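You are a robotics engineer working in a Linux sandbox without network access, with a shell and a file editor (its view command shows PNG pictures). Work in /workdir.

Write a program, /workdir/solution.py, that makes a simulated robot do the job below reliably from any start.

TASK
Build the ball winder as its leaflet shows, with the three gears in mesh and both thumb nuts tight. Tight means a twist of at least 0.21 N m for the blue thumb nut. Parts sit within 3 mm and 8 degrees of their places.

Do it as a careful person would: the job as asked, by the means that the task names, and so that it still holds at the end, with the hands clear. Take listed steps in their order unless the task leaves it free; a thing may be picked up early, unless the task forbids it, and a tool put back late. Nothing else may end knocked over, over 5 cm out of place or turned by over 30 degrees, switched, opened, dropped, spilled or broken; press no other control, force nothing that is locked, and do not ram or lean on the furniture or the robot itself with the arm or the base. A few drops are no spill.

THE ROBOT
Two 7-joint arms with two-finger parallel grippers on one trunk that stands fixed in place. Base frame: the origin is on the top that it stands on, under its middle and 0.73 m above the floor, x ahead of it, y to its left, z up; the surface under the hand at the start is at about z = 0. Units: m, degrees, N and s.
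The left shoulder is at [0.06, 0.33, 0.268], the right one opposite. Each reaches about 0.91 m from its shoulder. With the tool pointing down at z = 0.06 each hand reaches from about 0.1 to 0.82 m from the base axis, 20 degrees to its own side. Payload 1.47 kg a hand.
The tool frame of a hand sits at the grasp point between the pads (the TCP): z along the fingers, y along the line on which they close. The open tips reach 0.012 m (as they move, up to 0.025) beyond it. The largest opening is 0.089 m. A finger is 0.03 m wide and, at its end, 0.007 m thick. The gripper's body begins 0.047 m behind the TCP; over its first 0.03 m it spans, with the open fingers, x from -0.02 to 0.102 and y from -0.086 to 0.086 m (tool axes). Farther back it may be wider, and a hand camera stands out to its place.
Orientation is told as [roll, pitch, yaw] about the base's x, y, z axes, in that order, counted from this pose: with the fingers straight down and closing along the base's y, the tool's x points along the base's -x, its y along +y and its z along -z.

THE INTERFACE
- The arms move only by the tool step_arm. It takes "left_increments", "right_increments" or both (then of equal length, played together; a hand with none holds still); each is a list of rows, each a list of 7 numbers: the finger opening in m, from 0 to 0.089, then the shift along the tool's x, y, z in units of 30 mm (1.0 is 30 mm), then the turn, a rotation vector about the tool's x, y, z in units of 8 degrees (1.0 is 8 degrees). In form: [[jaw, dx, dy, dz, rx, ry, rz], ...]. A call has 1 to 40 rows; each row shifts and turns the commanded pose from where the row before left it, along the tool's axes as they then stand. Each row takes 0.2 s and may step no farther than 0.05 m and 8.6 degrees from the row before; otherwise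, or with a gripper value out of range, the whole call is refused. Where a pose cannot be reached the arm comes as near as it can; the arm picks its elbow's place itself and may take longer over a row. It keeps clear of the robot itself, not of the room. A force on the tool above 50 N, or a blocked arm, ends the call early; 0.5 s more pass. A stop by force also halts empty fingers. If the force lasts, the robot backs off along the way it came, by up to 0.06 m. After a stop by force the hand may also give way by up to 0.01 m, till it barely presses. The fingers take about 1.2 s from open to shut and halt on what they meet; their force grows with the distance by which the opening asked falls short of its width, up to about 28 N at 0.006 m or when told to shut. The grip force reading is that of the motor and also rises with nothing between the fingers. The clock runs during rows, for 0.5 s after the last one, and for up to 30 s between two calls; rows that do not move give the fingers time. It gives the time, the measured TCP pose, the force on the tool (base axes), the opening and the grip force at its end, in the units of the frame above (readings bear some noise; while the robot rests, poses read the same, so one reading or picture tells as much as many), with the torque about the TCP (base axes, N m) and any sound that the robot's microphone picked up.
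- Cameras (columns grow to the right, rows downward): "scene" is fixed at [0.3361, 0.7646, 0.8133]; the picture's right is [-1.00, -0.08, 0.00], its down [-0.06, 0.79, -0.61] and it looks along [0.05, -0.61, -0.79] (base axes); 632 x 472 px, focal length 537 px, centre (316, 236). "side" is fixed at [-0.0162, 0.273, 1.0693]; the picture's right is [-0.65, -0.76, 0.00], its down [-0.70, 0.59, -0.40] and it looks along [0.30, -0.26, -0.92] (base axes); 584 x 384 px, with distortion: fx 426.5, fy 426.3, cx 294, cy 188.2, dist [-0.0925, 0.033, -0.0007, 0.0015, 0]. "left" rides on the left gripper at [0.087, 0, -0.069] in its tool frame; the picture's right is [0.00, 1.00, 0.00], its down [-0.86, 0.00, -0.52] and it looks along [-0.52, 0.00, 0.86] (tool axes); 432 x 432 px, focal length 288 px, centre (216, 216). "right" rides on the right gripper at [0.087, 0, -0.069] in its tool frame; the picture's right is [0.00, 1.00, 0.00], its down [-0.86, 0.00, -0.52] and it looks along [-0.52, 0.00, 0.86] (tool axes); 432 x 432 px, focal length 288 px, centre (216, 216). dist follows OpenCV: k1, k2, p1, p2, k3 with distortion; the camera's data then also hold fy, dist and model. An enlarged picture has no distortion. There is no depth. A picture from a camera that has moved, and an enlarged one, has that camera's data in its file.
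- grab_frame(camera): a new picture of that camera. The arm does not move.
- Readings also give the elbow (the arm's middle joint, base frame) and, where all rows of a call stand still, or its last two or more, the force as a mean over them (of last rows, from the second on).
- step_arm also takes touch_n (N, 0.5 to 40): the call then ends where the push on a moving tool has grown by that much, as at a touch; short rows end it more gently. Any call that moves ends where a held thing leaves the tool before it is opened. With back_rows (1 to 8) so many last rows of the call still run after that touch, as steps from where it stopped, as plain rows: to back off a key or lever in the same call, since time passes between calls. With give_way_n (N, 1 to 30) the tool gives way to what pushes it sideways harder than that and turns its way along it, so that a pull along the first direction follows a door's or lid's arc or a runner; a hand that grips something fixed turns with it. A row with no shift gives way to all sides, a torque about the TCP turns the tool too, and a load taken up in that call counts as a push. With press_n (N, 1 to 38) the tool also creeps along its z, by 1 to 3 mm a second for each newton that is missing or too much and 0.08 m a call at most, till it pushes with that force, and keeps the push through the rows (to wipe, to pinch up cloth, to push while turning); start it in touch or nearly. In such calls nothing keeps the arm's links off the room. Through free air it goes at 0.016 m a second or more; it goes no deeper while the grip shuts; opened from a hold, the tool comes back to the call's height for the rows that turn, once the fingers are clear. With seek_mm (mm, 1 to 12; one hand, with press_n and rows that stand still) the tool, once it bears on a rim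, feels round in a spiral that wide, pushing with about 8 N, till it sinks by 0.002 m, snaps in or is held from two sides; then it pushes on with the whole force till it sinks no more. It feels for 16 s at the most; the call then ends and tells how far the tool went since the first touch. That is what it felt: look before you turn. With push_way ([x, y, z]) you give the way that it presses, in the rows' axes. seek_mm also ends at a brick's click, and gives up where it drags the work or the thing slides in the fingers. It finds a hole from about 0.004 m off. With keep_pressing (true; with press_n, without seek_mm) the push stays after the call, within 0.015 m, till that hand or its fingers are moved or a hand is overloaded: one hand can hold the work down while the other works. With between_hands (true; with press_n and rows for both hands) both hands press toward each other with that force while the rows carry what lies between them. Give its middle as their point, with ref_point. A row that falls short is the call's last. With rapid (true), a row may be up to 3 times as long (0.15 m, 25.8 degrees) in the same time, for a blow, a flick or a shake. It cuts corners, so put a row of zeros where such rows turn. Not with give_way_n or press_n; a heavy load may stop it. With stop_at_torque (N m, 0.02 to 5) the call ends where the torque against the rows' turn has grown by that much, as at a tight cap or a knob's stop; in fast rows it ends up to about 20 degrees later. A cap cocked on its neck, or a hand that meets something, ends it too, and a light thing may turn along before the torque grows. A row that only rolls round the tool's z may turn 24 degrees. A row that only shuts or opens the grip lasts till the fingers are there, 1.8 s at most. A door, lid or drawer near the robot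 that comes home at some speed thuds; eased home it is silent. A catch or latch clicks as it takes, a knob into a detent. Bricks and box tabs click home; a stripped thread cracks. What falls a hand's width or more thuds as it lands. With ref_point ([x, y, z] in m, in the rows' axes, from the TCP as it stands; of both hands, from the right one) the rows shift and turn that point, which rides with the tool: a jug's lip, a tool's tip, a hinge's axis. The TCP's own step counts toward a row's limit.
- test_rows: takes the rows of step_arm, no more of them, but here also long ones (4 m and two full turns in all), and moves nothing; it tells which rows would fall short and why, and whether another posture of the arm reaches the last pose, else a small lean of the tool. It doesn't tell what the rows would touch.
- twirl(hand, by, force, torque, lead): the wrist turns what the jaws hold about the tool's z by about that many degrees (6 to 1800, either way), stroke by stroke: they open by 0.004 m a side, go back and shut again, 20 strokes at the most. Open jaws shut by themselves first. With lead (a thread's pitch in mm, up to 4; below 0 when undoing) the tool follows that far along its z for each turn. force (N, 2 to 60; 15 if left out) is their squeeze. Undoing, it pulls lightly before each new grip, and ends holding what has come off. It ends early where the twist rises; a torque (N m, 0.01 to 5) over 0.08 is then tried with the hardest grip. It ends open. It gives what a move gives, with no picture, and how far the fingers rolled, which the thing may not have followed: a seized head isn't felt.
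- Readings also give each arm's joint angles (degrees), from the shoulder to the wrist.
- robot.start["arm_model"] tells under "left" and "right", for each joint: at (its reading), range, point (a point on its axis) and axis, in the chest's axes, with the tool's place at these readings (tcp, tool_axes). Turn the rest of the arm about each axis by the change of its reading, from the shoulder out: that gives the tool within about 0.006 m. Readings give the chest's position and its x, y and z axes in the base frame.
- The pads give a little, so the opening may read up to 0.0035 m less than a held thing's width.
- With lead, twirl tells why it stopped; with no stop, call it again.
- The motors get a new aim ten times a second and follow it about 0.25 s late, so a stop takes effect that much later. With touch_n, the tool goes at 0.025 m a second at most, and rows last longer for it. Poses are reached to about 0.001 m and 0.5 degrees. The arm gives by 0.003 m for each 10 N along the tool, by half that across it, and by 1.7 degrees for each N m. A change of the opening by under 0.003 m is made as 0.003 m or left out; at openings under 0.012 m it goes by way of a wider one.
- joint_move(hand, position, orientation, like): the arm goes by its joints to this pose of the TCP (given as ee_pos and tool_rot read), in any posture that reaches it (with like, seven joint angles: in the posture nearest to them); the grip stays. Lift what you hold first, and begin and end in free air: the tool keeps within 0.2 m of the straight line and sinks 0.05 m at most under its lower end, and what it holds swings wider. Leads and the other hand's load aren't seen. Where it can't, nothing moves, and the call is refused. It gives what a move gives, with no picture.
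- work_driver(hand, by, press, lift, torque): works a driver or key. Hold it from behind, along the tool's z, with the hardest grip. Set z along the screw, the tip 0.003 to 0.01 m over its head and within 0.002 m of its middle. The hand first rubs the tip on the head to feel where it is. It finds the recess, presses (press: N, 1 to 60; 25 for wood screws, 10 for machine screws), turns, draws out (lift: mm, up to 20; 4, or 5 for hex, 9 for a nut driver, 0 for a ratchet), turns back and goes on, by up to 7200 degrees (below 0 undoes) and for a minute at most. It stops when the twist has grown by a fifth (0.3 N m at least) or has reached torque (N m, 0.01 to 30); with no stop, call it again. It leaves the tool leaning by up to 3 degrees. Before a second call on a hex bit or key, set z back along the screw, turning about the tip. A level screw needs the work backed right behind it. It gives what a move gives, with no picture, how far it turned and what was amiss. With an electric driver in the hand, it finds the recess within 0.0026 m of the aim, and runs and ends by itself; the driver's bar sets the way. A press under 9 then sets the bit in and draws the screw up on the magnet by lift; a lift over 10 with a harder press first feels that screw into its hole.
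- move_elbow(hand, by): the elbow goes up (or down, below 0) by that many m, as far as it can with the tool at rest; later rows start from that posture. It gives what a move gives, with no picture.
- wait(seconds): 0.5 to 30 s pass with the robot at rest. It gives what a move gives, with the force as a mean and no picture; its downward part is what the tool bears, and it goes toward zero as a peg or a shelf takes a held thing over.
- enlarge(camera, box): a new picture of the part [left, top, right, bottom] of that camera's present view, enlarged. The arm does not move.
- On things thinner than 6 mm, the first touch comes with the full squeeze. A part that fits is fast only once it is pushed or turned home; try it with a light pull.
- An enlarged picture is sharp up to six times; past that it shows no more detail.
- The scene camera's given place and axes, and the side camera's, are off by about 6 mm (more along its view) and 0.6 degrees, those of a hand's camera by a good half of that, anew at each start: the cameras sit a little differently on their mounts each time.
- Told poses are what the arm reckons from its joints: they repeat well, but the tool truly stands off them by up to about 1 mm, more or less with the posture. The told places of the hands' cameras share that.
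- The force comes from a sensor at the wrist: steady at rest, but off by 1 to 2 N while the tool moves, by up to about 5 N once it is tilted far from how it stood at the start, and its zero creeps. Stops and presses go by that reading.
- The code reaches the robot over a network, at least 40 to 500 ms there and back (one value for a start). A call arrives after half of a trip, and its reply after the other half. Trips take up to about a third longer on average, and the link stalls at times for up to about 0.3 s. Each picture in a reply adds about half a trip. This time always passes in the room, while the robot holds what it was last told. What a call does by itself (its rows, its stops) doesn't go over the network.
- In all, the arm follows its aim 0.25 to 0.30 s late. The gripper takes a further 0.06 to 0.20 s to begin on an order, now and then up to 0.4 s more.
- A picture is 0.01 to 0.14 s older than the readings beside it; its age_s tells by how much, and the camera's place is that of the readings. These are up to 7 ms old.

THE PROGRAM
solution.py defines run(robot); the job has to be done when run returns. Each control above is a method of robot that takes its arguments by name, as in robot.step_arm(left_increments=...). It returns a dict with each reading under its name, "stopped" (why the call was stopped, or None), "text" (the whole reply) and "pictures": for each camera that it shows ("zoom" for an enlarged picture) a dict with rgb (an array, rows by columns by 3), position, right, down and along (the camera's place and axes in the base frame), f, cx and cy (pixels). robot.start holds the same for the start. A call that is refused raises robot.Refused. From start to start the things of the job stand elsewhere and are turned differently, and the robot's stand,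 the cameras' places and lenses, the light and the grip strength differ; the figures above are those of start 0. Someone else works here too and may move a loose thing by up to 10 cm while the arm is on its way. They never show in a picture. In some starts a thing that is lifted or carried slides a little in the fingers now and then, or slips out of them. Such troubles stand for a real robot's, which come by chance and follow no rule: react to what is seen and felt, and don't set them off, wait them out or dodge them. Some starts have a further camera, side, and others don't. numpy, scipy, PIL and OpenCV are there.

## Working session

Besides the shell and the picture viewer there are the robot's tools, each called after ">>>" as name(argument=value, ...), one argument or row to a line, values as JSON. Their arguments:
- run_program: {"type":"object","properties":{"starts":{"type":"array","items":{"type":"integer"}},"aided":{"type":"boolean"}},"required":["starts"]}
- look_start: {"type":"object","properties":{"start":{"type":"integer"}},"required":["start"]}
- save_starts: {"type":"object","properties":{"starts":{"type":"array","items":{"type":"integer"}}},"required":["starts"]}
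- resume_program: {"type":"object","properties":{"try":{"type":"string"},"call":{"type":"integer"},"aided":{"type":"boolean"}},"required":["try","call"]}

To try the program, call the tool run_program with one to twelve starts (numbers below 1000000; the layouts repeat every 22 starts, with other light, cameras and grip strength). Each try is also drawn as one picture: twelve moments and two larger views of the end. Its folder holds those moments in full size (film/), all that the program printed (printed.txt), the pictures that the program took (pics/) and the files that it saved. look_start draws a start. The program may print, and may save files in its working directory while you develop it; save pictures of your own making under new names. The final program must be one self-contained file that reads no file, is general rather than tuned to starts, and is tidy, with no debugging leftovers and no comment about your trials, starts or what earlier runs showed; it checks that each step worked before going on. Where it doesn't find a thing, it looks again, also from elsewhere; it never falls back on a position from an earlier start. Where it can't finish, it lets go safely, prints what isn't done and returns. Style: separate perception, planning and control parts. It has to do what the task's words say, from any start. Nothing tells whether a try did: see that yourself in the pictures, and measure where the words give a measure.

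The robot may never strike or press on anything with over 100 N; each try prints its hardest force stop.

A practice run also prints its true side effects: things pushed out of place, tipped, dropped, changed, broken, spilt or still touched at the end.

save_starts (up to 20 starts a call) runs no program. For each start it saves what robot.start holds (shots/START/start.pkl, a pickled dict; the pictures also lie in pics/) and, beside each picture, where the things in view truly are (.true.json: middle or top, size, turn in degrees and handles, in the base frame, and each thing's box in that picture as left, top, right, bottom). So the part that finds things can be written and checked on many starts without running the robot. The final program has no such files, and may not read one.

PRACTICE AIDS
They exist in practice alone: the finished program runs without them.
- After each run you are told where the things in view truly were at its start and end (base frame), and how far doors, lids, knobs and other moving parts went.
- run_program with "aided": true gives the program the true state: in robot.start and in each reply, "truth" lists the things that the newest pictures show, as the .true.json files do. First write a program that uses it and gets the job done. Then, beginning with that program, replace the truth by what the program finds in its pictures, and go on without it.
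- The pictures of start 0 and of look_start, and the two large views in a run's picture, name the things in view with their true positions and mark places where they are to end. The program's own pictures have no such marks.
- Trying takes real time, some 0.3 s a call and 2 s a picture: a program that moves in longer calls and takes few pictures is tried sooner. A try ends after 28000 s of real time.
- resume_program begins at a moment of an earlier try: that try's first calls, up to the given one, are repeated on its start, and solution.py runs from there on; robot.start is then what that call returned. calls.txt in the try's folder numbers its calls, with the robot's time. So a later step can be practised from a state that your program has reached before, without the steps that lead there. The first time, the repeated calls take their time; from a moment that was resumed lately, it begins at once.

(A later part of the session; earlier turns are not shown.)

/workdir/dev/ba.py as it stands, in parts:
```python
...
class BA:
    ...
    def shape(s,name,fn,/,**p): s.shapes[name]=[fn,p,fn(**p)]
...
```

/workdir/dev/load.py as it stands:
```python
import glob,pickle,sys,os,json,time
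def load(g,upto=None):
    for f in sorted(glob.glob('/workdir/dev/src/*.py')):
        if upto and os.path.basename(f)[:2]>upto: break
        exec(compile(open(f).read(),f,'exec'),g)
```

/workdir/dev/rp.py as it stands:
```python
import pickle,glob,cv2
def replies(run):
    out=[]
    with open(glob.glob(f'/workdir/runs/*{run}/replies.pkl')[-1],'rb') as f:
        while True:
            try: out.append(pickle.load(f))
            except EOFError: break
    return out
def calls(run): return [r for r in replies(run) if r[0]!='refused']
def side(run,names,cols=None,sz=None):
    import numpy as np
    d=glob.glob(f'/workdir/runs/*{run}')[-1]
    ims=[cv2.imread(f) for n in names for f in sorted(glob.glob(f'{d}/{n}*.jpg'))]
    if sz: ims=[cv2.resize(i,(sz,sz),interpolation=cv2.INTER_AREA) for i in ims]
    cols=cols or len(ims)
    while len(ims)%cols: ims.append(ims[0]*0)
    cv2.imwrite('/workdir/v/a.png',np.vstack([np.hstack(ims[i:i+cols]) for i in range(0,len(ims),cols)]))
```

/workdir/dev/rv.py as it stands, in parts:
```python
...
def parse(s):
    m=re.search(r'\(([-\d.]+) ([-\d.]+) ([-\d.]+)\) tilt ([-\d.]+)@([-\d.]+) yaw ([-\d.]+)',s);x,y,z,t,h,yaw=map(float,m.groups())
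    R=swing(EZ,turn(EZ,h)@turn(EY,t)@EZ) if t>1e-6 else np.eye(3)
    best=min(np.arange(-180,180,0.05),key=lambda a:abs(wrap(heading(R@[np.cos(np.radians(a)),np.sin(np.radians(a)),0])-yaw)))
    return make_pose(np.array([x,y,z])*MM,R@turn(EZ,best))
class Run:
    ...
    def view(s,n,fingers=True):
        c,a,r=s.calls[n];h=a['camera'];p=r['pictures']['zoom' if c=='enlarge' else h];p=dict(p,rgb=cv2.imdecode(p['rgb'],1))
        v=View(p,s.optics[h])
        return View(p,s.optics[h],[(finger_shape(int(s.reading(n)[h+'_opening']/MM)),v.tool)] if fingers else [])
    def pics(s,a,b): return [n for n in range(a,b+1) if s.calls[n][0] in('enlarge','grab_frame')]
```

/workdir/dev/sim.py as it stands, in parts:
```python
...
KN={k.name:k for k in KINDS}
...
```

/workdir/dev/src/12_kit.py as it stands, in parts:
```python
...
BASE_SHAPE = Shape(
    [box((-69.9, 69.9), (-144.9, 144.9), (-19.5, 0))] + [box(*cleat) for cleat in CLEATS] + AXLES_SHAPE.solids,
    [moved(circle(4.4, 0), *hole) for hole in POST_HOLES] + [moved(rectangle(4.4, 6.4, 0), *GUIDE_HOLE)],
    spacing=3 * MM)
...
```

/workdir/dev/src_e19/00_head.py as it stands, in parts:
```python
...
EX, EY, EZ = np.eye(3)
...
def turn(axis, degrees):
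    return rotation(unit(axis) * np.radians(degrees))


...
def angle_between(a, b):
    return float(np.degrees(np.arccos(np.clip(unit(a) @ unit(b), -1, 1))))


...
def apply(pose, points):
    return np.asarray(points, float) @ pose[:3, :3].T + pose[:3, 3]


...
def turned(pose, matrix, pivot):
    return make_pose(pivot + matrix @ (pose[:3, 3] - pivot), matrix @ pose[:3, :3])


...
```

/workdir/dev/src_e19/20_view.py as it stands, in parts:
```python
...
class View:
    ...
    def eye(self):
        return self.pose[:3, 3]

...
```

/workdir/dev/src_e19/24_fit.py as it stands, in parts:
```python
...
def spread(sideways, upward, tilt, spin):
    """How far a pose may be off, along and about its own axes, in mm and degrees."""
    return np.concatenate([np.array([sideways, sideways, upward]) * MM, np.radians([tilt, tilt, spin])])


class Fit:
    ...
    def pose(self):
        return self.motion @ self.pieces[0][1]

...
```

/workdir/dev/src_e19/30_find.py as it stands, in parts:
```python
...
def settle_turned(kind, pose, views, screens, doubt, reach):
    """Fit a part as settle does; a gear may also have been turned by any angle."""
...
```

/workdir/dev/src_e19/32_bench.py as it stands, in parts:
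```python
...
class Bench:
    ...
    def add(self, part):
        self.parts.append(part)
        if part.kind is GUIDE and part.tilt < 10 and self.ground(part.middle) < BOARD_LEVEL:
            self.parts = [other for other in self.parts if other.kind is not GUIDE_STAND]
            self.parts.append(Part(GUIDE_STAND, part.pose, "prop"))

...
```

```bash
cd /workdir/dev; cat src/54_route.py; cat src/24_fit.py | sed -n 1,118p
```

```text
CENTRE_POLE = ((-250, 70), (-45, 45), (0, 900))
COLUMN = ((69, 18), (60, 270))                      # radii and heights of what each arm stands on
COLUMN_GUARD = ((86, 115), (80, 140), (74, 270))    # the robot keeps its hands outside these


class Space:
    """Where one arm may go, with the other arm standing as it does.

    Its things have their true sizes; its obstacles add the room that the robot leaves round itself.
    """
    TRAVEL_GAP = 14 * MM
    LINK_GAP = 12 * MM
    MOST_BEND = 159         # of the elbow

    def __init__(self, arm, blocks, other_arm, other_joints, barred=(), leeway=0.0):
        def with_robot(column, room):
            others = [Block(make_pose(centre), (0, 0, 0), False, radius + room)
                      for centre, radius in zip(other_arm.balls(other_joints)[0], BALL_RADII)]
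            columns = [drum(r, 0, top, *a.shoulder[:2] / MM) for a in (other_arm, arm) for r, top in column]
            everything = Obstacles([*blocks, slab(*CENTRE_POLE), *others, *columns])
            everything.padding -= leeway
            return everything

        self.arm, self.barred = arm, barred
        self.things, self.obstacles = with_robot(COLUMN, 8 * MM), with_robot(COLUMN_GUARD, 19 * MM)

    def bars(self, tool):
        """Whether the tool has come to grief at much the same pose."""
        return any(distance(tool[:3, 3], pose[:3, 3]) < 12 * MM
                   and np.linalg.norm(tool[:3, :3] - pose[:3, :3]) < 0.5 for pose in self.barred)

    def link_gaps(self, joints, cloud=None):
        """The least gap of the arm's links to anything, its own hand and load too, for many postures."""
        balls = self.arm.balls(joints)
        links = BALL_LINKS < 6
        gaps = self.things.distances(balls[:, links].reshape(-1, 3))
        gaps = gaps.reshape(len(balls), links.sum(), -1) - BALL_RADII[links, None]
        gaps[:, BALL_LINKS[links] < 2, -len(COLUMN):] = 1
        i, j = BALL_PAIRS
        own = np.linalg.norm(balls[:, i] - balls[:, j], axis=2) - BALL_RADII[i] - BALL_RADII[j]
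        least = np.minimum(gaps.min((1, 2)), own.min(1) + 8 * MM)
        if cloud is not None:
            upper, tools = BALL_LINKS < 3, self.arm.tools(joints)
            centres = (balls[:, upper] - tools[:, None, :3, 3]) @ tools[:, :3, :3]
            spans = cdist(centres.reshape(-1, 3), cloud.coarse).min(1).reshape(len(balls), -1)
            least = np.minimum(least, (spans - BALL_RADII[upper]).min(1) - 8 * MM)
        return least

    def postures(self, tool, near=None, step=2.0):
        """Clear postures for a tool pose with their costs, the most comfortable first."""
        joints = self.arm.postures(tool, step)
        joints = joints[joints[:, 3] < self.MOST_BEND]
        if len(joints) == 0:
            return joints, np.zeros(0)
        gaps = self.link_gaps(joints)
        joints, gaps = joints[gaps > self.LINK_GAP], gaps[gaps > self.LINK_GAP]
        elbows = self.arm.links(joints)[1]
        cost = (np.maximum(0, 1 - self.arm.slack(joints) / 22) ** 2 * 3
                + np.maximum(0, 1 - gaps / (50 * MM)) ** 2 * 3
                + np.maximum(0, 1 - np.abs(joints[:, 5]) / 25) ** 2
                + np.maximum(0, 1 - joints[:, 3] / 50) ** 2 * 3
                + np.maximum(0, (joints[:, 3] - 146) / 7) ** 2
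                + np.maximum(0, (np.abs(joints[:, 4]) - 75) / 35) ** 2
                + np.maximum(0, 0.5 - elbows[:, 2]) * 2
                + (joints[:, 2] / 150) ** 2 + (joints[:, 4] / 150) ** 2)
        if near is not None:
            cost = cost + np.linalg.norm(joints - near, axis=1) / 150
        order = np.argsort(cost)
        return joints[order], cost[order]

    def follow(self, joints, tools, cloud=None, checked=0):
        """Postures that carry on smoothly from these joints through the poses, or None."""
        path = [joints]
        for tool in tools:
            options = self.arm.postures(tool, step=1.0)
            if len(options) == 0:
                return None
            change = np.linalg.norm(options - path[-1], axis=1)
            if change.min() > 60:
                return None
            path.append(options[change.argmin()])
        path = np.array(path[checked:])
        if self.link_gaps(path, cloud).min() < self.LINK_GAP or self.arm.slack(path).min() < 4:
            return None
        return path

    def sight_gap(self, joints, eye, target, size):
        """By how much the view of a thing of this radius misses everything else."""
        shares = np.linspace(0.1, 1 - size / distance(eye, target), 16)
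        points = eye + shares[:, None] * (target - eye)
        links = BALL_LINKS < 5
        own = np.linalg.norm(points[:, None] - self.arm.balls(joints)[0, links], axis=2) - BALL_RADII[links]
        gaps = np.minimum(self.things.distances(points).min(1), own.min(1))
        return float((gaps - size * shares).min())

    def passable(self, start, end, cloud, gap, link_gap):
        count = int(np.abs(end - start).max() / 2.5) + 2
        joints = start + np.linspace(0, 1, count)[:, None] * (end - start)
        return (self.link_gaps(joints, cloud).min() >= link_gap
                and self.obstacles.clearance(cloud, self.arm.tools(joints), gap) >= gap)

    def route(self, start, end, cloud, tries=400):
        """Postures to pass through, joint by joint in straight lines, or None."""
        if self.obstacles.clearance(cloud, self.arm.tools(start)) < 0:
            free = self._way_out(start, cloud)
            rest = free is not None and self.route(free, end, cloud, tries)
            return [free] + rest if rest else None
        ends = np.array([start, end])
        gap = min(self.TRAVEL_GAP, 0.8 * self.obstacles.clearance(cloud, self.arm.tools(ends)))
        link_gap = min(self.LINK_GAP, self.link_gaps(ends, cloud).min() - 2 * MM)
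        if gap < 0:
            return None

        def passable(a, b):
            return self.passable(a, b, cloud, gap, link_gap)

        if passable(start, end):
            return [end]
        for rise in (0.04, 0.08, 0.13, 0.2):
            raised = [self.follow(q, [shifted(self.arm.tools(q)[0], rise * k * EZ) for k in (0.5, 1)])
                      for q in ends]
            if raised[0] is not None and raised[1] is not None:
                path = [start, raised[0][-1], raised[1][-1], end]
                if all(passable(a, b) for a, b in zip(path, path[1:])):
                    return self._shortened(path, passable)
        path = self._grow_trees(start, end, passable, tries)
        return path and self._shortened(path, passable)

    def _way_out(self, joints, cloud):
        """The nearest posture with some room round the hand, for a hand that starts without."""
        for reach, way in itertools.product((0.02, 0.04, 0.07), (EZ, EY, -EY, EX, -EX)):
            path = self.follow(joints, [shifted(self.arm.tools(joints)[0], reach * way)], checked=1)
            if path is not None and self.obstacles.clearance(cloud, self.arm.tools(path[-1])) > 8 * MM:
                return path[-1]
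        return None

    def _grow_trees(self, start, end, passable, tries):
        random = np.random.default_rng(0)
        trees = [[(start, None)], [(end, None)]]

        def extend(tree, goal, reach):
            node = min(tree, key=lambda n: distance(n[0], goal))
            step = goal - node[0]
            joints = node[0] + step * min(1, reach / max(np.linalg.norm(step), 1e-9))
            if passable(node[0], joints):
                tree.append((joints, node))
                return tree[-1]
            return None

        def branch(node):
            return [] if node is None else [node[0]] + branch(node[1])

        for attempt in range(tries):
            blend = start + random.random() * (end - start)
            goal = blend + random.normal(0, 20 + attempt / 8, 7)
            goal = np.clip(goal, self.arm.limits[:, 0] + 5, self.arm.limits[:, 1] - 5)
            side = attempt % 2
            grown = extend(trees[side], goal, 45)
            met = grown and extend(trees[1 - side], grown[0], 1e6)
            if met:
                path = branch(grown)[::-1] + branch(met)[1:]
                return path[::-1] if side else path
        return None

    @staticmethod
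    def _shortened(path, passable):
        short, i = [], 0
        while i < len(path) - 1:
            i = next((j for j in range(len(path) - 1, i + 1, -1) if passable(path[i], path[j])), i + 1)
            short.append(path[i])
        return short


def twisted(twist):
    """The pose that a shift, twist[:3], and a rotation vector, twist[3:], lead to."""
    return make_pose(twist[:3], rotation(twist[3:]))


WOBBLE = 0.5 * MM           # how far the tool stands off its told pose, posture by posture
MOUNT_SPREAD = np.array([3 * MM, 3 * MM, 6 * MM, 0.006, 0.006, 0.006])


def spread(sideways, upward, tilt, spin):
    """How far a pose may be off, along and about its own axes, in mm and degrees."""
    return np.concatenate([np.array([sideways, sideways, upward]) * MM, np.radians([tilt, tilt, spin])])


class Fit:
    """Brings a shape's edges onto the edges in some views, by least squares.

    The doubt holds along and about the axes of a frame, by default at the
    shape's middle.  Riders are further (shape, pose) pairs that move with it.
    Besides the pose the fit finds each view's wobble and, when calibrating, a
    correction to the mount of the camera that took the views.
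    """

    def __init__(self, shape, pose, views, doubt, screens=(), frame=None, riders=(),
                 wobble=WOBBLE, calibrating=False):
        self.pieces, self.views = [(shape, pose), *riders], views
        self.frame = pose @ make_pose(shape.middle) if frame is None else frame
        self.screens = [[screens_before(view, *piece, [*screens, *self.pieces[:i], *self.pieces[i + 1:]], doubt[0])
                         for i, piece in enumerate(self.pieces)] for view in views]
        mount = MOUNT_SPREAD if calibrating else np.zeros(6)
        self.prior = np.maximum(np.concatenate([doubt, mount, np.full(3 * len(views), wobble)]), 1e-7) ** -2.0
        self.values = np.zeros(len(self.prior))
        self.support = self.seen = 0.0

    @property
    def motion(self):
        return self.frame @ twisted(self.values[:6]) @ inverse(self.frame)

    @property
    def pose(self):
        return self.motion @ self.pieces[0][1]

    @property
    def mount_change(self):
        return twisted(self.values[6:12])

    def motion_in(self, number):
        """How the shape seems to have moved, as seen in one of the views."""
        camera = self.views[number].pose
        wobbled = shifted(self.motion, self.values[12 + 3 * number:15 + 3 * number])
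        return camera @ inverse(self.mount_change) @ inverse(camera) @ wobbled

    def _edges(self, body=None):
        """For each view and piece: the edges expected, the pixels per metre there, and their rows."""
        for number, (view, screens) in enumerate(zip(self.views, self.screens)):
            for (shape, pose), before in zip(self.pieces, screens):
                edges = expected_edges(view, body or shape, self.motion_in(number) @ pose, before)
                if len(edges.points) >= 5:
                    yield view, edges, view.scale(edges.points.mean(0)), self._rows(number, edges)

    def search(self, limits):
        """Try a grid of motions within these limits, and take the one that meets the most edges."""
        lever = np.repeat([1, self.pieces[0][0].reach], 3)
        counts = np.ceil(limits * lever / (0.3 * MM))
        while np.prod(2 * counts + 1) > 5000:
            counts = np.ceil(counts * 0.9 - 0.5).clip(counts > 0)
        grid = np.array(list(itertools.product(*(np.arange(-n, n + 1) * limit / max(n, 1)
                                                 for n, limit in zip(counts, limits)))), np.float32)
        tolerance = 0.6 * (limits * lever / np.maximum(counts, 1)).max()
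        votes = np.zeros(len(grid))
        for view, edges, scale, rows in self._edges():
            moves = rows[:, :6].astype(np.float32) @ grid.T
            offsets, _, _, strength = edge_profiles(view, edges, float(np.abs(moves).max()) + 2)
            step = offsets[1] - offsets[0]
            blur = np.hypot(tolerance * scale, 0.7) / step
            met = cv2.GaussianBlur(edge_quality(strength), (int(2.5 * blur) * 2 + 1, 1), blur) * blur
            index = ((moves - offsets[0]) / step + 0.5).astype(np.int32)
            share = edges.weights / scale * np.where(edges.outline, 1, 0.6)
            votes += share @ np.take_along_axis(np.minimum(met, 0.4), index, axis=1)
        votes *= 1 - 0.04 * ((grid / np.maximum(limits, 1e-9)) ** 2).sum(1)
        self.values[:6] += grid[votes.argmax()] * (votes.max() > 0)
        return self

    def refine(self, *reaches_mm, colour=None, body=None):
        """One step for each reach, the distance within which edges are looked for.

        With a colour, only the outline counts; with a body, only that piece of the shape.
        """
        for reach in reaches_mm:
            normal, pull = np.diag(self.prior), -self.prior * self.values
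            matched = self.seen = 0.0
            for view, edges, scale, rows in self._edges(body):
                pixels = max(2.0, reach * MM * scale)
                offsets, confidence = find_edges(view, edges, pixels, colour)
                weights = edge_weights(edges, offsets, confidence, pixels)
                normal += rows.T @ (rows * weights[:, None])
                pull += rows.T @ (weights * offsets)
                share = edges.weights / scale * np.where(edges.outline, 1, 0.3)
                met = confidence * np.exp(-0.5 * (offsets / (0.6 + 0.15 * MM * scale)) ** 2)
                matched += share @ met
                self.seen += share @ np.where(edges.plain, 1, np.sqrt(met))
            self.values = self.values + np.linalg.solve(normal, pull)
            self.support = matched / max(self.seen, 1e-9)
            self.errors = np.sqrt(np.diag(np.linalg.inv(normal)))  #DBG
        return self

    def _rows(self, number, edges):
        """How each edge sample moves in a view as each of the values changes."""
        view = self.views[number]
        slopes, own, camera = edge_gradients(view, edges), self.frame[:3, :3], view.pose[:3, :3]
        pivot = self.frame[:3, 3] + own @ self.values[:3]
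        rows = np.zeros((len(slopes), len(self.values)))
        rows[:, :12] = np.hstack([slopes @ own, np.cross(edges.points - pivot, slopes) @ own,
                                  -slopes @ camera, -np.cross(edges.points - view.eye, slopes) @ camera])
        rows[:, 12 + 3 * number:15 + 3 * number] = slopes
        return rows
```

```bash
cd /workdir/dev; cat src/10_shapes.py; sed -n 1,96p src/00_head.py; cd ../runs/031_start18; ls o06[4-9]*; python3 -c "
import cv2,numpy as np,glob
fs=sorted(glob.glob('o06[4-9]*'))[:8]
a=[cv2.resize(cv2.imread(f),(400,400)) for f in fs]
cv2.imwrite('/workdir/dev/m.png',np.vstack([np.hstack(a[:4]),np.hstack(a[4:8])]))"; awk '{n=substr($1,2)+0; if(n>=639&&n<=677) print}' notes.txt | cut -c1-200
```

```text
# =============================================================================
# KIT
# =============================================================================

def ring(radius, z, count=48):
    a = np.arange(count) * 2 * np.pi / count
    return np.stack([radius * np.cos(a), radius * np.sin(a), np.full(count, z)], 1)


def lathe(*profile, count=48):
    """Corners of a convex turned solid; the profile is (z, radius) pairs in mm."""
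    return np.vstack([ring(r, z, count) for z, r in profile]) * MM


def prism(outline, bottom, top):
    """Corners of an upright convex prism; sizes in mm."""
    return np.array([(x, y, z) for x, y in outline for z in (bottom, top)], float) * MM


def box(xs, ys, zs):
    return prism(list(itertools.product(xs, ys)), *zs)


def rounded_box(half_x, half_y, radius, bottom, top):
    arc = [(half_x + radius * (np.cos(a) - 1), half_y + radius * (np.sin(a) - 1))
           for a in np.linspace(0, np.pi / 2, 5)]
    return prism([(i * x, j * y) for x, y in arc for i in (1, -1) for j in (1, -1)], bottom, top)


def circle(radius, z):
    return ring(radius, z) * MM


def mouth(radius):
    """The rim of a bore in a part's underside."""
    return circle(radius, 0)[::-1]


def rectangle(half_x, half_y, z):
    return np.array([(half_x, half_y, z), (-half_x, half_y, z),
                     (-half_x, -half_y, z), (half_x, -half_y, z)]) * MM


class Shape:
    """A union of convex solids, with the rims of its holes drawn on them.

    Each rim is a closed polygon that runs anticlockwise seen from outside.  Mirrors are
    further solids that show their surroundings, so that their edges may well not be seen.
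    """

    def __init__(self, solids, rims=(), spacing=1.5 * MM, mirrors=()):
        self.solids = [np.asarray(s, float) for s in (*solids, *mirrors)]
        hulls = [ConvexHull(s) for s in self.solids]
        planes = [h.equations[np.unique(h.equations.round(5) + 0.0, axis=0, return_index=True)[1]]
                  for h in hulls]
        self.planes = np.vstack(planes)
        self.first_plane = np.cumsum([0] + [len(p) for p in planes[:-1]])
        self.corners = np.vstack(self.solids)
        self.low, self.high = self.corners.min(0), self.corners.max(0)
        self.middle = (self.low + self.high) / 2
        self.reach = np.linalg.norm(self.corners - self.middle, axis=1).max()
        edges = [self._hull_edges(h) for h in hulls] + [self._rim_edges(r) for r in rims]
        self._sample_edges(*(np.concatenate(e) for e in zip(*edges)), spacing)
        self.plain = Shape(solids, spacing=1).depth(self.points) > -0.1 * MM if mirrors else np.ones(len(self.points), bool)

    @staticmethod
    def _hull_edges(hull):
        face, corner = np.nonzero(hull.neighbors > np.arange(len(hull.neighbors))[:, None])
        left, right = hull.equations[face, :3], hull.equations[hull.neighbors[face, corner], :3]
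        start = hull.points[hull.simplices[face, (corner + 1) % 3]]
        end = hull.points[hull.simplices[face, (corner + 2) % 3]]
        bent = (left * right).sum(1) < 0.9999
        return start[bent], end[bent], left[bent], right[bent]

    @staticmethod
    def _rim_edges(rim):
        normal = np.tile(unit(np.cross(rim[1] - rim[0], rim[2] - rim[1])), (len(rim), 1))
        return rim, np.roll(rim, -1, axis=0), normal, normal

    def _sample_edges(self, start, end, left, right, spacing):
        length = np.linalg.norm(end - start, axis=1)
        count = np.ceil(length / spacing + 0.0137).astype(int)
        edge = np.repeat(np.arange(len(count)), count)
        along = (np.concatenate([np.arange(n) for n in count]) + 0.5) / count[edge]
        points = start[edge] + along[:, None] * (end - start)[edge]
        left, right = left[edge], right[edge]
        bend = (left * right).sum(1)
        is_rim = bend > 0.99999
        buried = np.zeros(len(points), bool)
        for out, into in ((left, right), (right, left)):
            slide = unit(out - into * bend[:, None])
            buried |= self.depth(points + 0.1 * MM * slide - 0.002 * MM * into) > 0
            buried |= self.depth(points - 0.1 * MM * slide + 0.002 * MM * into) > 0
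        keep = is_rim | ~buried
        self.points, self.left, self.right = points[keep], left[keep], right[keep]
        self.tangents = unit(end - start)[edge][keep]
        self.lengths = (length / count)[edge][keep]
        self.sharp = (is_rim | (bend < np.cos(np.radians(25))))[keep]

    def depth(self, points):
        """How far inside the shape each point lies; below zero outside."""
        heights = points @ self.planes[:, :3].T + self.planes[:, 3]
        return -np.maximum.reduceat(heights, self.first_plane, axis=1).min(1)

    def may_hide(self, eye, centre, radius):
        """A quick test of whether the shape can stand between the eye and a ball."""
        shares = np.linspace(0, 1, 40)
        sight = eye + shares[:, None] * (centre - eye)
        return bool((self.depth(sight) > -radius * shares - distance(eye, centre) / 78).any())

    def crossings(self, eye, points, margin):
        """Whether the shape lies before, and whether behind, each point seen from the eye."""
        normals = self.planes[:, :3].T.astype(np.float32)
        room = -(eye @ normals + self.planes[:, 3] - margin).astype(np.float32)
        rate = (points - eye).astype(np.float32) @ normals
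        at = room / np.where(np.abs(rate) < 1e-12, 1e-12, rate)
        enter = np.maximum.reduceat(np.where(rate < 0, at, 0), self.first_plane, axis=1)
        leave = np.minimum.reduceat(np.where(rate < 0, 9, at), self.first_plane, axis=1)
        hit = enter < leave
        return (hit & (enter < 1)).any(1), (hit & (leave > 1)).any(1)

    def visible_edges(self, eye):
        """The edge samples seen from the eye, and for each whether it is on the outline."""
        sight = eye - self.points
        left, right = (self.left * sight).sum(1) > 0, (self.right * sight).sum(1) > 0
        index = np.flatnonzero((left != right) | (left & right & self.sharp))
        before, behind = self.crossings(eye, self.points[index], -0.04 * MM)
        outline = (left != right)[index] & ~behind
        return index[~before], outline[~before]


@dataclass
class Block:
    """A box, or a cylinder about its z axis, that the robot has to keep clear of."""
    pose: np.ndarray
    half: tuple
    round: bool = False
    padding: float = 0.0

    def at(self, pose, padding=0.0):
        return Block(pose @ self.pose, self.half, self.round, self.padding + padding)


def slab(xs, ys, zs):
    """A box between these limits in mm."""
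    limits = np.array([xs, ys, zs]) * MM
    return Block(make_pose(limits.mean(1)), tuple(np.ptp(limits, axis=1) / 2))


def drum(radius, bottom, top, x=0.0, y=0.0):
    """An upright cylinder; sizes in mm."""
    centre = np.array([x, y, (bottom + top) / 2]) * MM
    return Block(make_pose(centre), (radius * MM, radius * MM, (top - bottom) / 2 * MM), True)
"""Build the ball winder from its kit with the two-arm robot.

The file is laid out in five parts:

  KIT         the shapes of the parts and where they sit on the base
  PERCEPTION  finding and measuring things in the hand cameras' pictures
  PLANNING    arm kinematics, clearances, choice of grips and viewpoints
  CONTROL     moving the hands, gripping, setting in, screwing
  JOB         the leaflet's steps, each one checked before the next

Lengths are in metres and angles in degrees.  A pose is a 4 x 4 matrix in the
robot's base frame unless its name says otherwise.
"""
import contextlib
import functools
import itertools
from dataclasses import dataclass, field

import cv2
import numpy as np
from scipy.spatial import ConvexHull
from scipy.spatial.distance import cdist
from scipy.spatial.transform import Rotation

MM = 0.001
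EX, EY, EZ = np.eye(3)
HANDS = ("left", "right")


def unit(v):
    v = np.asarray(v, float)
    return v / np.maximum(np.linalg.norm(v, axis=-1, keepdims=True), 1e-12)


def rotation(rotvec):
    """Rotation matrix of a rotation vector in radians."""
    return cv2.Rodrigues(np.asarray(rotvec, float))[0]


def rotvec(matrix):
    return Rotation.from_matrix(matrix).as_rotvec()


def turn(axis, degrees):
    return rotation(unit(axis) * np.radians(degrees))


def swing(a, b):
    """The shortest rotation that takes direction a to direction b."""
    axis = np.cross(unit(a), unit(b))
    if np.linalg.norm(axis) < 1e-9:
        axis = np.cross(a, EX if abs(unit(a)[0]) < 0.9 else EY)
    return turn(axis, angle_between(a, b))


def angle_between(a, b):
    return float(np.degrees(np.arccos(np.clip(unit(a) @ unit(b), -1, 1))))


def heading(v):
    return float(np.degrees(np.arctan2(v[1], v[0])))


def wrap(degrees, period=360.0):
    return (degrees + period / 2) % period - period / 2


def make_pose(position=(0, 0, 0), matrix=np.eye(3)):
    pose = np.eye(4)
    pose[:3, :3], pose[:3, 3] = matrix, position
    return pose


def inverse(pose):
    return make_pose(-pose[:3, :3].T @ pose[:3, 3], pose[:3, :3].T)


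def apply(pose, points):
    return np.asarray(points, float) @ pose[:3, :3].T + pose[:3, 3]


def shifted(pose, shift):
    return make_pose(pose[:3, 3] + shift, pose[:3, :3])


def turned(pose, matrix, pivot):
    return make_pose(pivot + matrix @ (pose[:3, 3] - pivot), matrix @ pose[:3, :3])


def spun(pose, degrees):
    """The pose turned about its own z axis."""
    return pose @ make_pose(matrix=turn(EZ, degrees))


def distance(a, b):
    return float(np.linalg.norm(np.asarray(a) - np.asarray(b)))
o0662_study0.jpg
o0662_study1.jpg
o0662_study2.jpg
o0677_loose.jpg
o0680_loose.jpg
o0686_held.jpg
o0695_sight.jpg
o0696_held.jpg
#639 TROUBLE the thumb nut slipped from the fingers
#639 search thumb nut
#650    candidate 0.65 (455.97 73.04 7.76) tilt 16.96@-138 yaw -1.4
#662 study thumb nut 3 score 0.76 support 0.60 (455.97 73.04 7.76) tilt 16.96@-138 yaw -1.4 -> (452.76 70.52 5.62) tilt 0.27@139 yaw -0.2
#667 plan thumb nut on the crank axle right direct cost 0.1 (0.00 0.00 29.34) tilt 180.00@0 yaw -165.0
#671 POSTURE [ 16.   0.   7. 106.   3.  76. -48.] [  4.   0.  19. 106.   3.  76. -48.]
#677 remeasure thumb nut 4 score 0.75 0.75 support 0.60 0.60 (452.76 70.52 5.62) tilt 0.27@139 yaw -0.2 -> (452.70 71.45 5.30) tilt 0.97@178 yaw -0.2 OK
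```

View /workdir/dev/m.png

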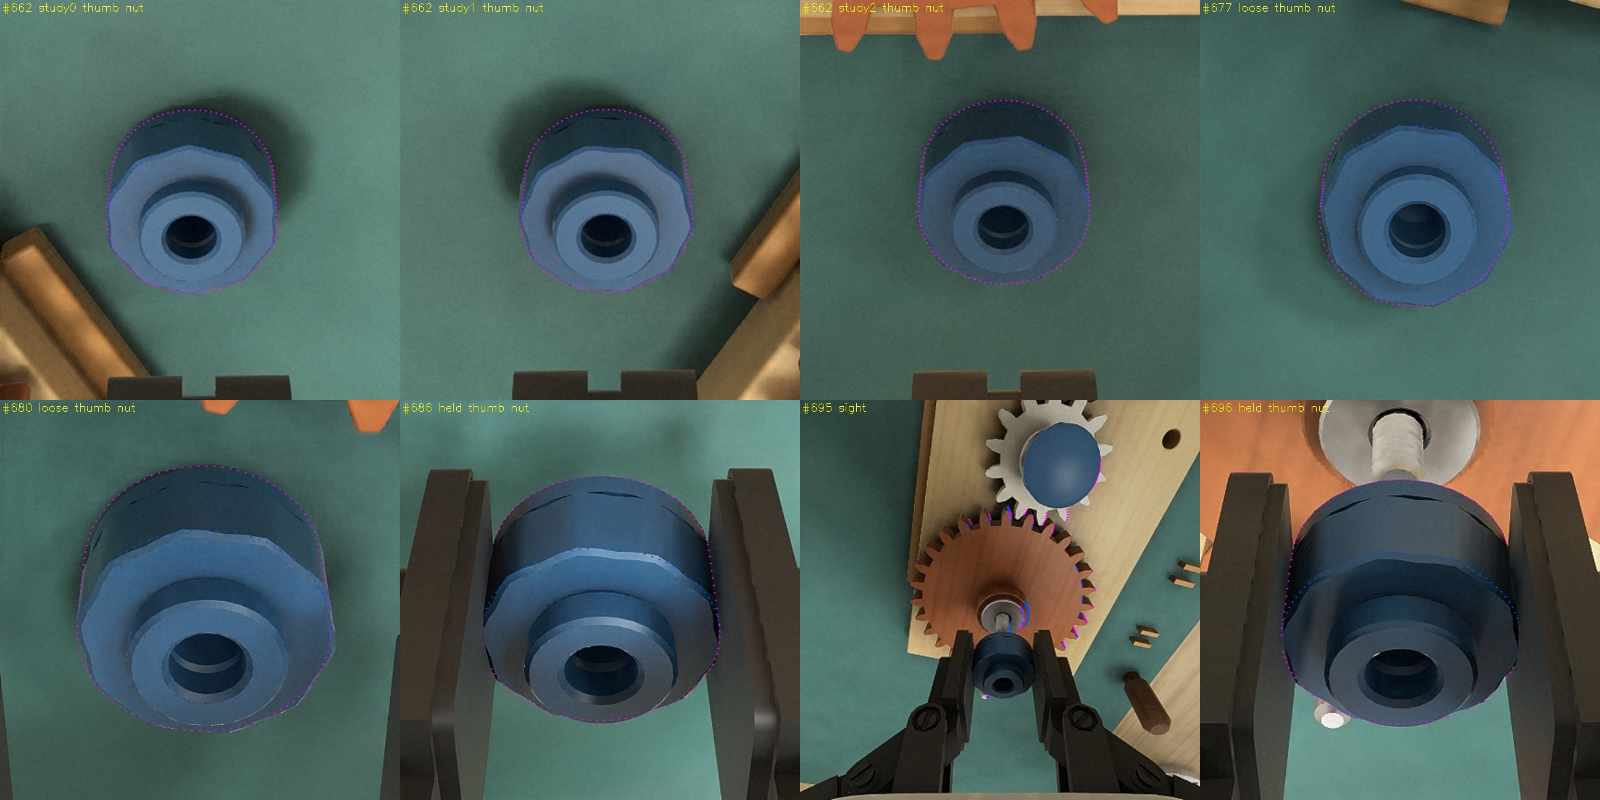

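```bash
cd /workdir/dev; cat > t64.py <<'EOF'
from sim import *
import sys
def flipped(kind,pose):
    return pose@turned(np.eye(4),turn(EX,180),kind.shape.middle)
for run in sys.argv[1:]:
    R=rv.Run(run);seen=set()
    for l in R.notes:
        m=re.match(r'#(\d+) study ([a-z ]*?) (\d) score ([\d.]+).*-> (\(.*)',l)
        if not m or float(m[4])<0.3: continue
        n=int(m[1]);kind=KN[m[2]];p=rv.parse(m[5])
        key=(m[2],*np.round(p[:2,3]/0.01))
        if key in seen: continue
        seen.add(key)
        views=[R.view(k) for k in R.pics(n-25,n)[-int(m[3]):]]
        sc=[(BASE_SHAPE,views[0].optics.base)]
        t=time.time()
        a=settle_turned(kind,p,views,sc,spread(4,4,8,10),3)
        b=settle_turned(kind,flipped(kind,a.pose),views,sc,spread(4,4,8,10),5)
        low=lambda s:(apply(s.pose,kind.shape.corners)[:,2].min())*1000
        print(run,n,'%-14s'%kind.name,'tilt %3.0f'%angle_between(a.pose[:3,2],EZ),'as is %.2f/%.2f low %.1f'%(a.score,a.support,low(a)),' flipped %.2f/%.2f low %.1f'%(b.score,b.support,low(b)),'%.1fs'%(time.time()-t),flush=True)
EOF
(python3 -u t64.py 031_start18 031_start45 031_start56 030_start15 > o1.txt &  python3 -u t64.py 031_start4 031_start44 030_start21 028_start8 030_start5 030_start11 027_start20 > o2.txt; wait); cat o1.txt o2.txt
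```

```text
031_start18 449 washer         tilt   0 as is 0.77/0.80 low 17.6  flipped 0.77/0.80 low 17.6 3.1s
031_start18 504 washer         tilt   2 as is 0.68/0.69 low 7.9  flipped 0.68/0.69 low 7.9 1.1s
031_start18 622 thumb nut      tilt  90 as is 0.71/0.54 low 9.4  flipped 0.65/0.48 low 9.0 2.2s
031_start18 662 thumb nut      tilt   0 as is 0.76/0.60 low 5.6  flipped 0.73/0.55 low 9.4 0.9s
031_start18 754 thumb nut      tilt   0 as is 0.81/0.70 low 9.0  flipped 0.74/0.58 low 12.5 0.8s
031_start18 841 crank grip     tilt   0 as is 0.82/0.84 low 8.9  flipped 0.59/0.48 low 8.9 1.1s
031_start18 935 spool disc     tilt  13 as is 0.90/0.85 low -1.3  flipped 0.91/0.88 low -9.8 1.1s
031_start18 1087 tension post   tilt  90 as is 0.69/0.60 low 8.9  flipped 0.41/0.25 low 8.8 1.4s
031_start18 1204 yarn guide     tilt  89 as is 0.68/0.59 low 7.9  flipped 0.01/0.32 low 6.1 1.7s
031_start45 209 brass bush     tilt  25 as is 0.81/0.78 low -0.2  flipped 0.28/0.22 low 2.8 1.3s
031_start45 257 brass bush     tilt   0 as is 0.74/0.78 low 9.1  flipped 0.20/0.14 low 2.3 1.5s
031_start45 386 spool gear     tilt  14 as is 0.66/0.67 low -0.5  flipped 0.45/0.31 low -9.2 4.9s
031_start45 484 washer         tilt   3 as is 0.53/0.55 low 16.0  flipped 0.60/0.70 low 17.0 1.4s
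031_start45 540 washer         tilt  24 as is 0.66/0.58 low 8.3  flipped 0.66/0.58 low 8.3 0.8s
031_start45 740 thumb nut      tilt  91 as is 0.70/0.61 low 9.3  flipped 0.64/0.55 low 9.1 1.6s
031_start56 190 brass bush     tilt  27 as is 0.84/0.80 low 0.5  flipped 0.33/0.25 low 4.1 1.2s
031_start56 529 thumb nut      tilt   0 as is 0.81/0.69 low 9.7  flipped 0.73/0.57 low 13.3 0.9s
031_start56 757 winding spool  tilt  90 as is 0.91/0.89 low 8.0  flipped 0.60/0.43 low 6.0 2.0s
031_start56 893 tension post   tilt  90 as is 0.69/0.60 low 8.3  flipped 0.40/0.23 low 8.0 3.0s
031_start56 952 tension post   tilt  90 as is 0.67/0.57 low 8.2  flipped 0.40/0.23 low 8.3 2.9s
031_start56 1047 yarn guide     tilt  89 as is 0.71/0.65 low 8.4  flipped 0.00/0.34 low 4.7 2.9s
031_start56 1100 yarn guide     tilt  89 as is 0.74/0.72 low 7.8  flipped 0.00/0.44 low 7.8 2.2s
030_start15 245 brass bush     tilt 102 as is 0.85/0.84 low 28.5  flipped 0.00/0.28 low 21.8 1.9s
030_start15 294 brass bush     tilt 103 as is 0.79/0.84 low 10.2  flipped 0.23/0.34 low 3.7 1.3s
030_start15 418 idler gear     tilt   0 as is 0.84/0.83 low 10.0  flipped 0.29/0.29 low 8.9 4.8s
030_start15 448 crank grip     tilt  90 as is 0.82/0.78 low 8.8  flipped 0.64/0.53 low 8.5 2.4s
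030_start15 497 spool gear     tilt  20 as is 0.71/0.67 low -0.4  flipped 0.27/0.20 low 0.8 5.8s
030_start15 685 thumb nut      tilt   0 as is 0.82/0.70 low 9.4  flipped 0.74/0.58 low 12.9 0.9s
030_start15 1072 yarn guide     tilt  89 as is 0.76/0.71 low 9.4  flipped 0.00/0.38 low 3.0 2.7s
031_start4 242 brass bush     tilt   0 as is 0.82/0.81 low 10.6  flipped 0.21/0.14 low 6.2 2.8s
031_start4 288 brass bush     tilt   0 as is 0.81/0.79 low 10.4  flipped 0.20/0.13 low 3.2 1.4s
031_start4 538 washer         tilt   2 as is 0.63/0.65 low 9.3  flipped 0.63/0.65 low 9.2 1.2s
031_start4 610 washer         tilt   2 as is 0.64/0.63 low 42.3  flipped 0.63/0.63 low 42.2 1.0s
031_start4 686 thumb nut      tilt  40 as is 0.81/0.75 low 2.2  flipped 0.65/0.52 low 1.0 0.9s
031_start4 738 thumb nut      tilt   0 as is 0.78/0.67 low 8.7  flipped 0.71/0.55 low 12.2 1.2s
031_start4 799 thumb nut      tilt   0 as is 0.79/0.73 low 10.6  flipped 0.72/0.60 low 14.1 1.1s
031_start4 1082 tension post   tilt   0 as is 0.66/0.51 low 8.6  flipped 0.43/0.25 low 19.1 1.4s
031_start4 1171 yarn guide     tilt  91 as is 0.67/0.54 low 5.0  flipped 0.00/0.40 low 5.9 3.4s
031_start44 280 idler gear     tilt  14 as is 0.79/0.86 low 0.1  flipped 0.53/0.46 low -3.4 5.2s
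031_start44 620 spool head     tilt  90 as is 0.63/0.60 low -0.6  flipped 0.02/0.08 low -0.2 1.8s
030_start21 210 brass bush     tilt 102 as is 0.86/0.84 low -0.6  flipped 0.13/0.19 low -6.0 2.1s
030_start21 260 brass bush     tilt 102 as is 0.84/0.83 low 8.8  flipped 0.24/0.33 low 2.3 2.9s
030_start21 303 brass bush     tilt   0 as is 0.86/0.83 low 9.2  flipped 0.29/0.23 low 2.5 1.6s
030_start21 402 crank gear     tilt   0 as is 0.80/0.77 low 9.6  flipped 0.07/0.04 low 6.2 12.9s
030_start21 447 idler gear     tilt  14 as is 0.76/0.80 low 0.8  flipped 0.46/0.32 low -3.7 3.2s
030_start21 694 thumb nut      tilt  90 as is 0.71/0.66 low 0.1  flipped 0.64/0.55 low 1.0 0.9s
030_start21 751 thumb nut      tilt  88 as is 0.69/0.52 low 10.1  flipped 0.55/0.36 low 10.2 2.5s
030_start21 800 thumb nut      tilt   0 as is 0.82/0.71 low 9.5  flipped 0.74/0.58 low 13.0 1.0s
030_start21 951 spool disc     tilt   0 as is 0.79/0.67 low 7.7  flipped 0.79/0.68 low -7.4 1.4s
028_start8 480 thumb nut      tilt  15 as is 0.71/0.57 low -0.2  flipped 0.65/0.49 low 2.7 1.7s
028_start8 527 thumb nut      tilt   6 as is 0.74/0.71 low 8.9  flipped 0.65/0.57 low 12.2 1.3s
028_start8 652 spool head     tilt  86 as is 0.86/0.87 low 8.9  flipped 0.04/0.14 low 0.6 3.3s
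028_start8 707 spool head     tilt   0 as is 0.85/0.84 low 9.2  flipped 0.18/0.14 low 10.3 1.4s
028_start8 845 winding spool  tilt  90 as is 0.90/0.88 low 8.7  flipped 0.57/0.38 low 6.5 2.2s
030_start5 317 spool gear     tilt  13 as is 0.71/0.72 low -0.3  flipped 0.40/0.25 low -8.5 4.8s
030_start5 528 thumb nut      tilt   0 as is 0.81/0.72 low 9.1  flipped 0.74/0.59 low 12.6 0.9s
030_start11 211 brass bush     tilt 102 as is 0.83/0.82 low -0.7  flipped 0.14/0.24 low -6.4 3.1s
030_start11 261 brass bush     tilt 102 as is 0.87/0.85 low 8.9  flipped 0.18/0.27 low 2.4 3.6s
030_start11 307 brass bush     tilt   0 as is 0.81/0.76 low 9.4  flipped 0.32/0.23 low 2.0 1.2s
030_start11 626 thumb nut      tilt   0 as is 0.80/0.69 low 9.6  flipped 0.72/0.56 low 13.1 0.7s
027_start20 174 brass bush     tilt  27 as is 0.84/0.82 low 0.3  flipped 0.23/0.18 low 1.3 1.6s
027_start20 253 brass bush     tilt   0 as is 0.85/0.81 low 9.4  flipped 0.32/0.24 low 2.0 1.9s
027_start20 701 winding spool  tilt  89 as is 0.63/0.76 low -0.0  flipped 0.43/0.35 low -1.1 1.5s
```

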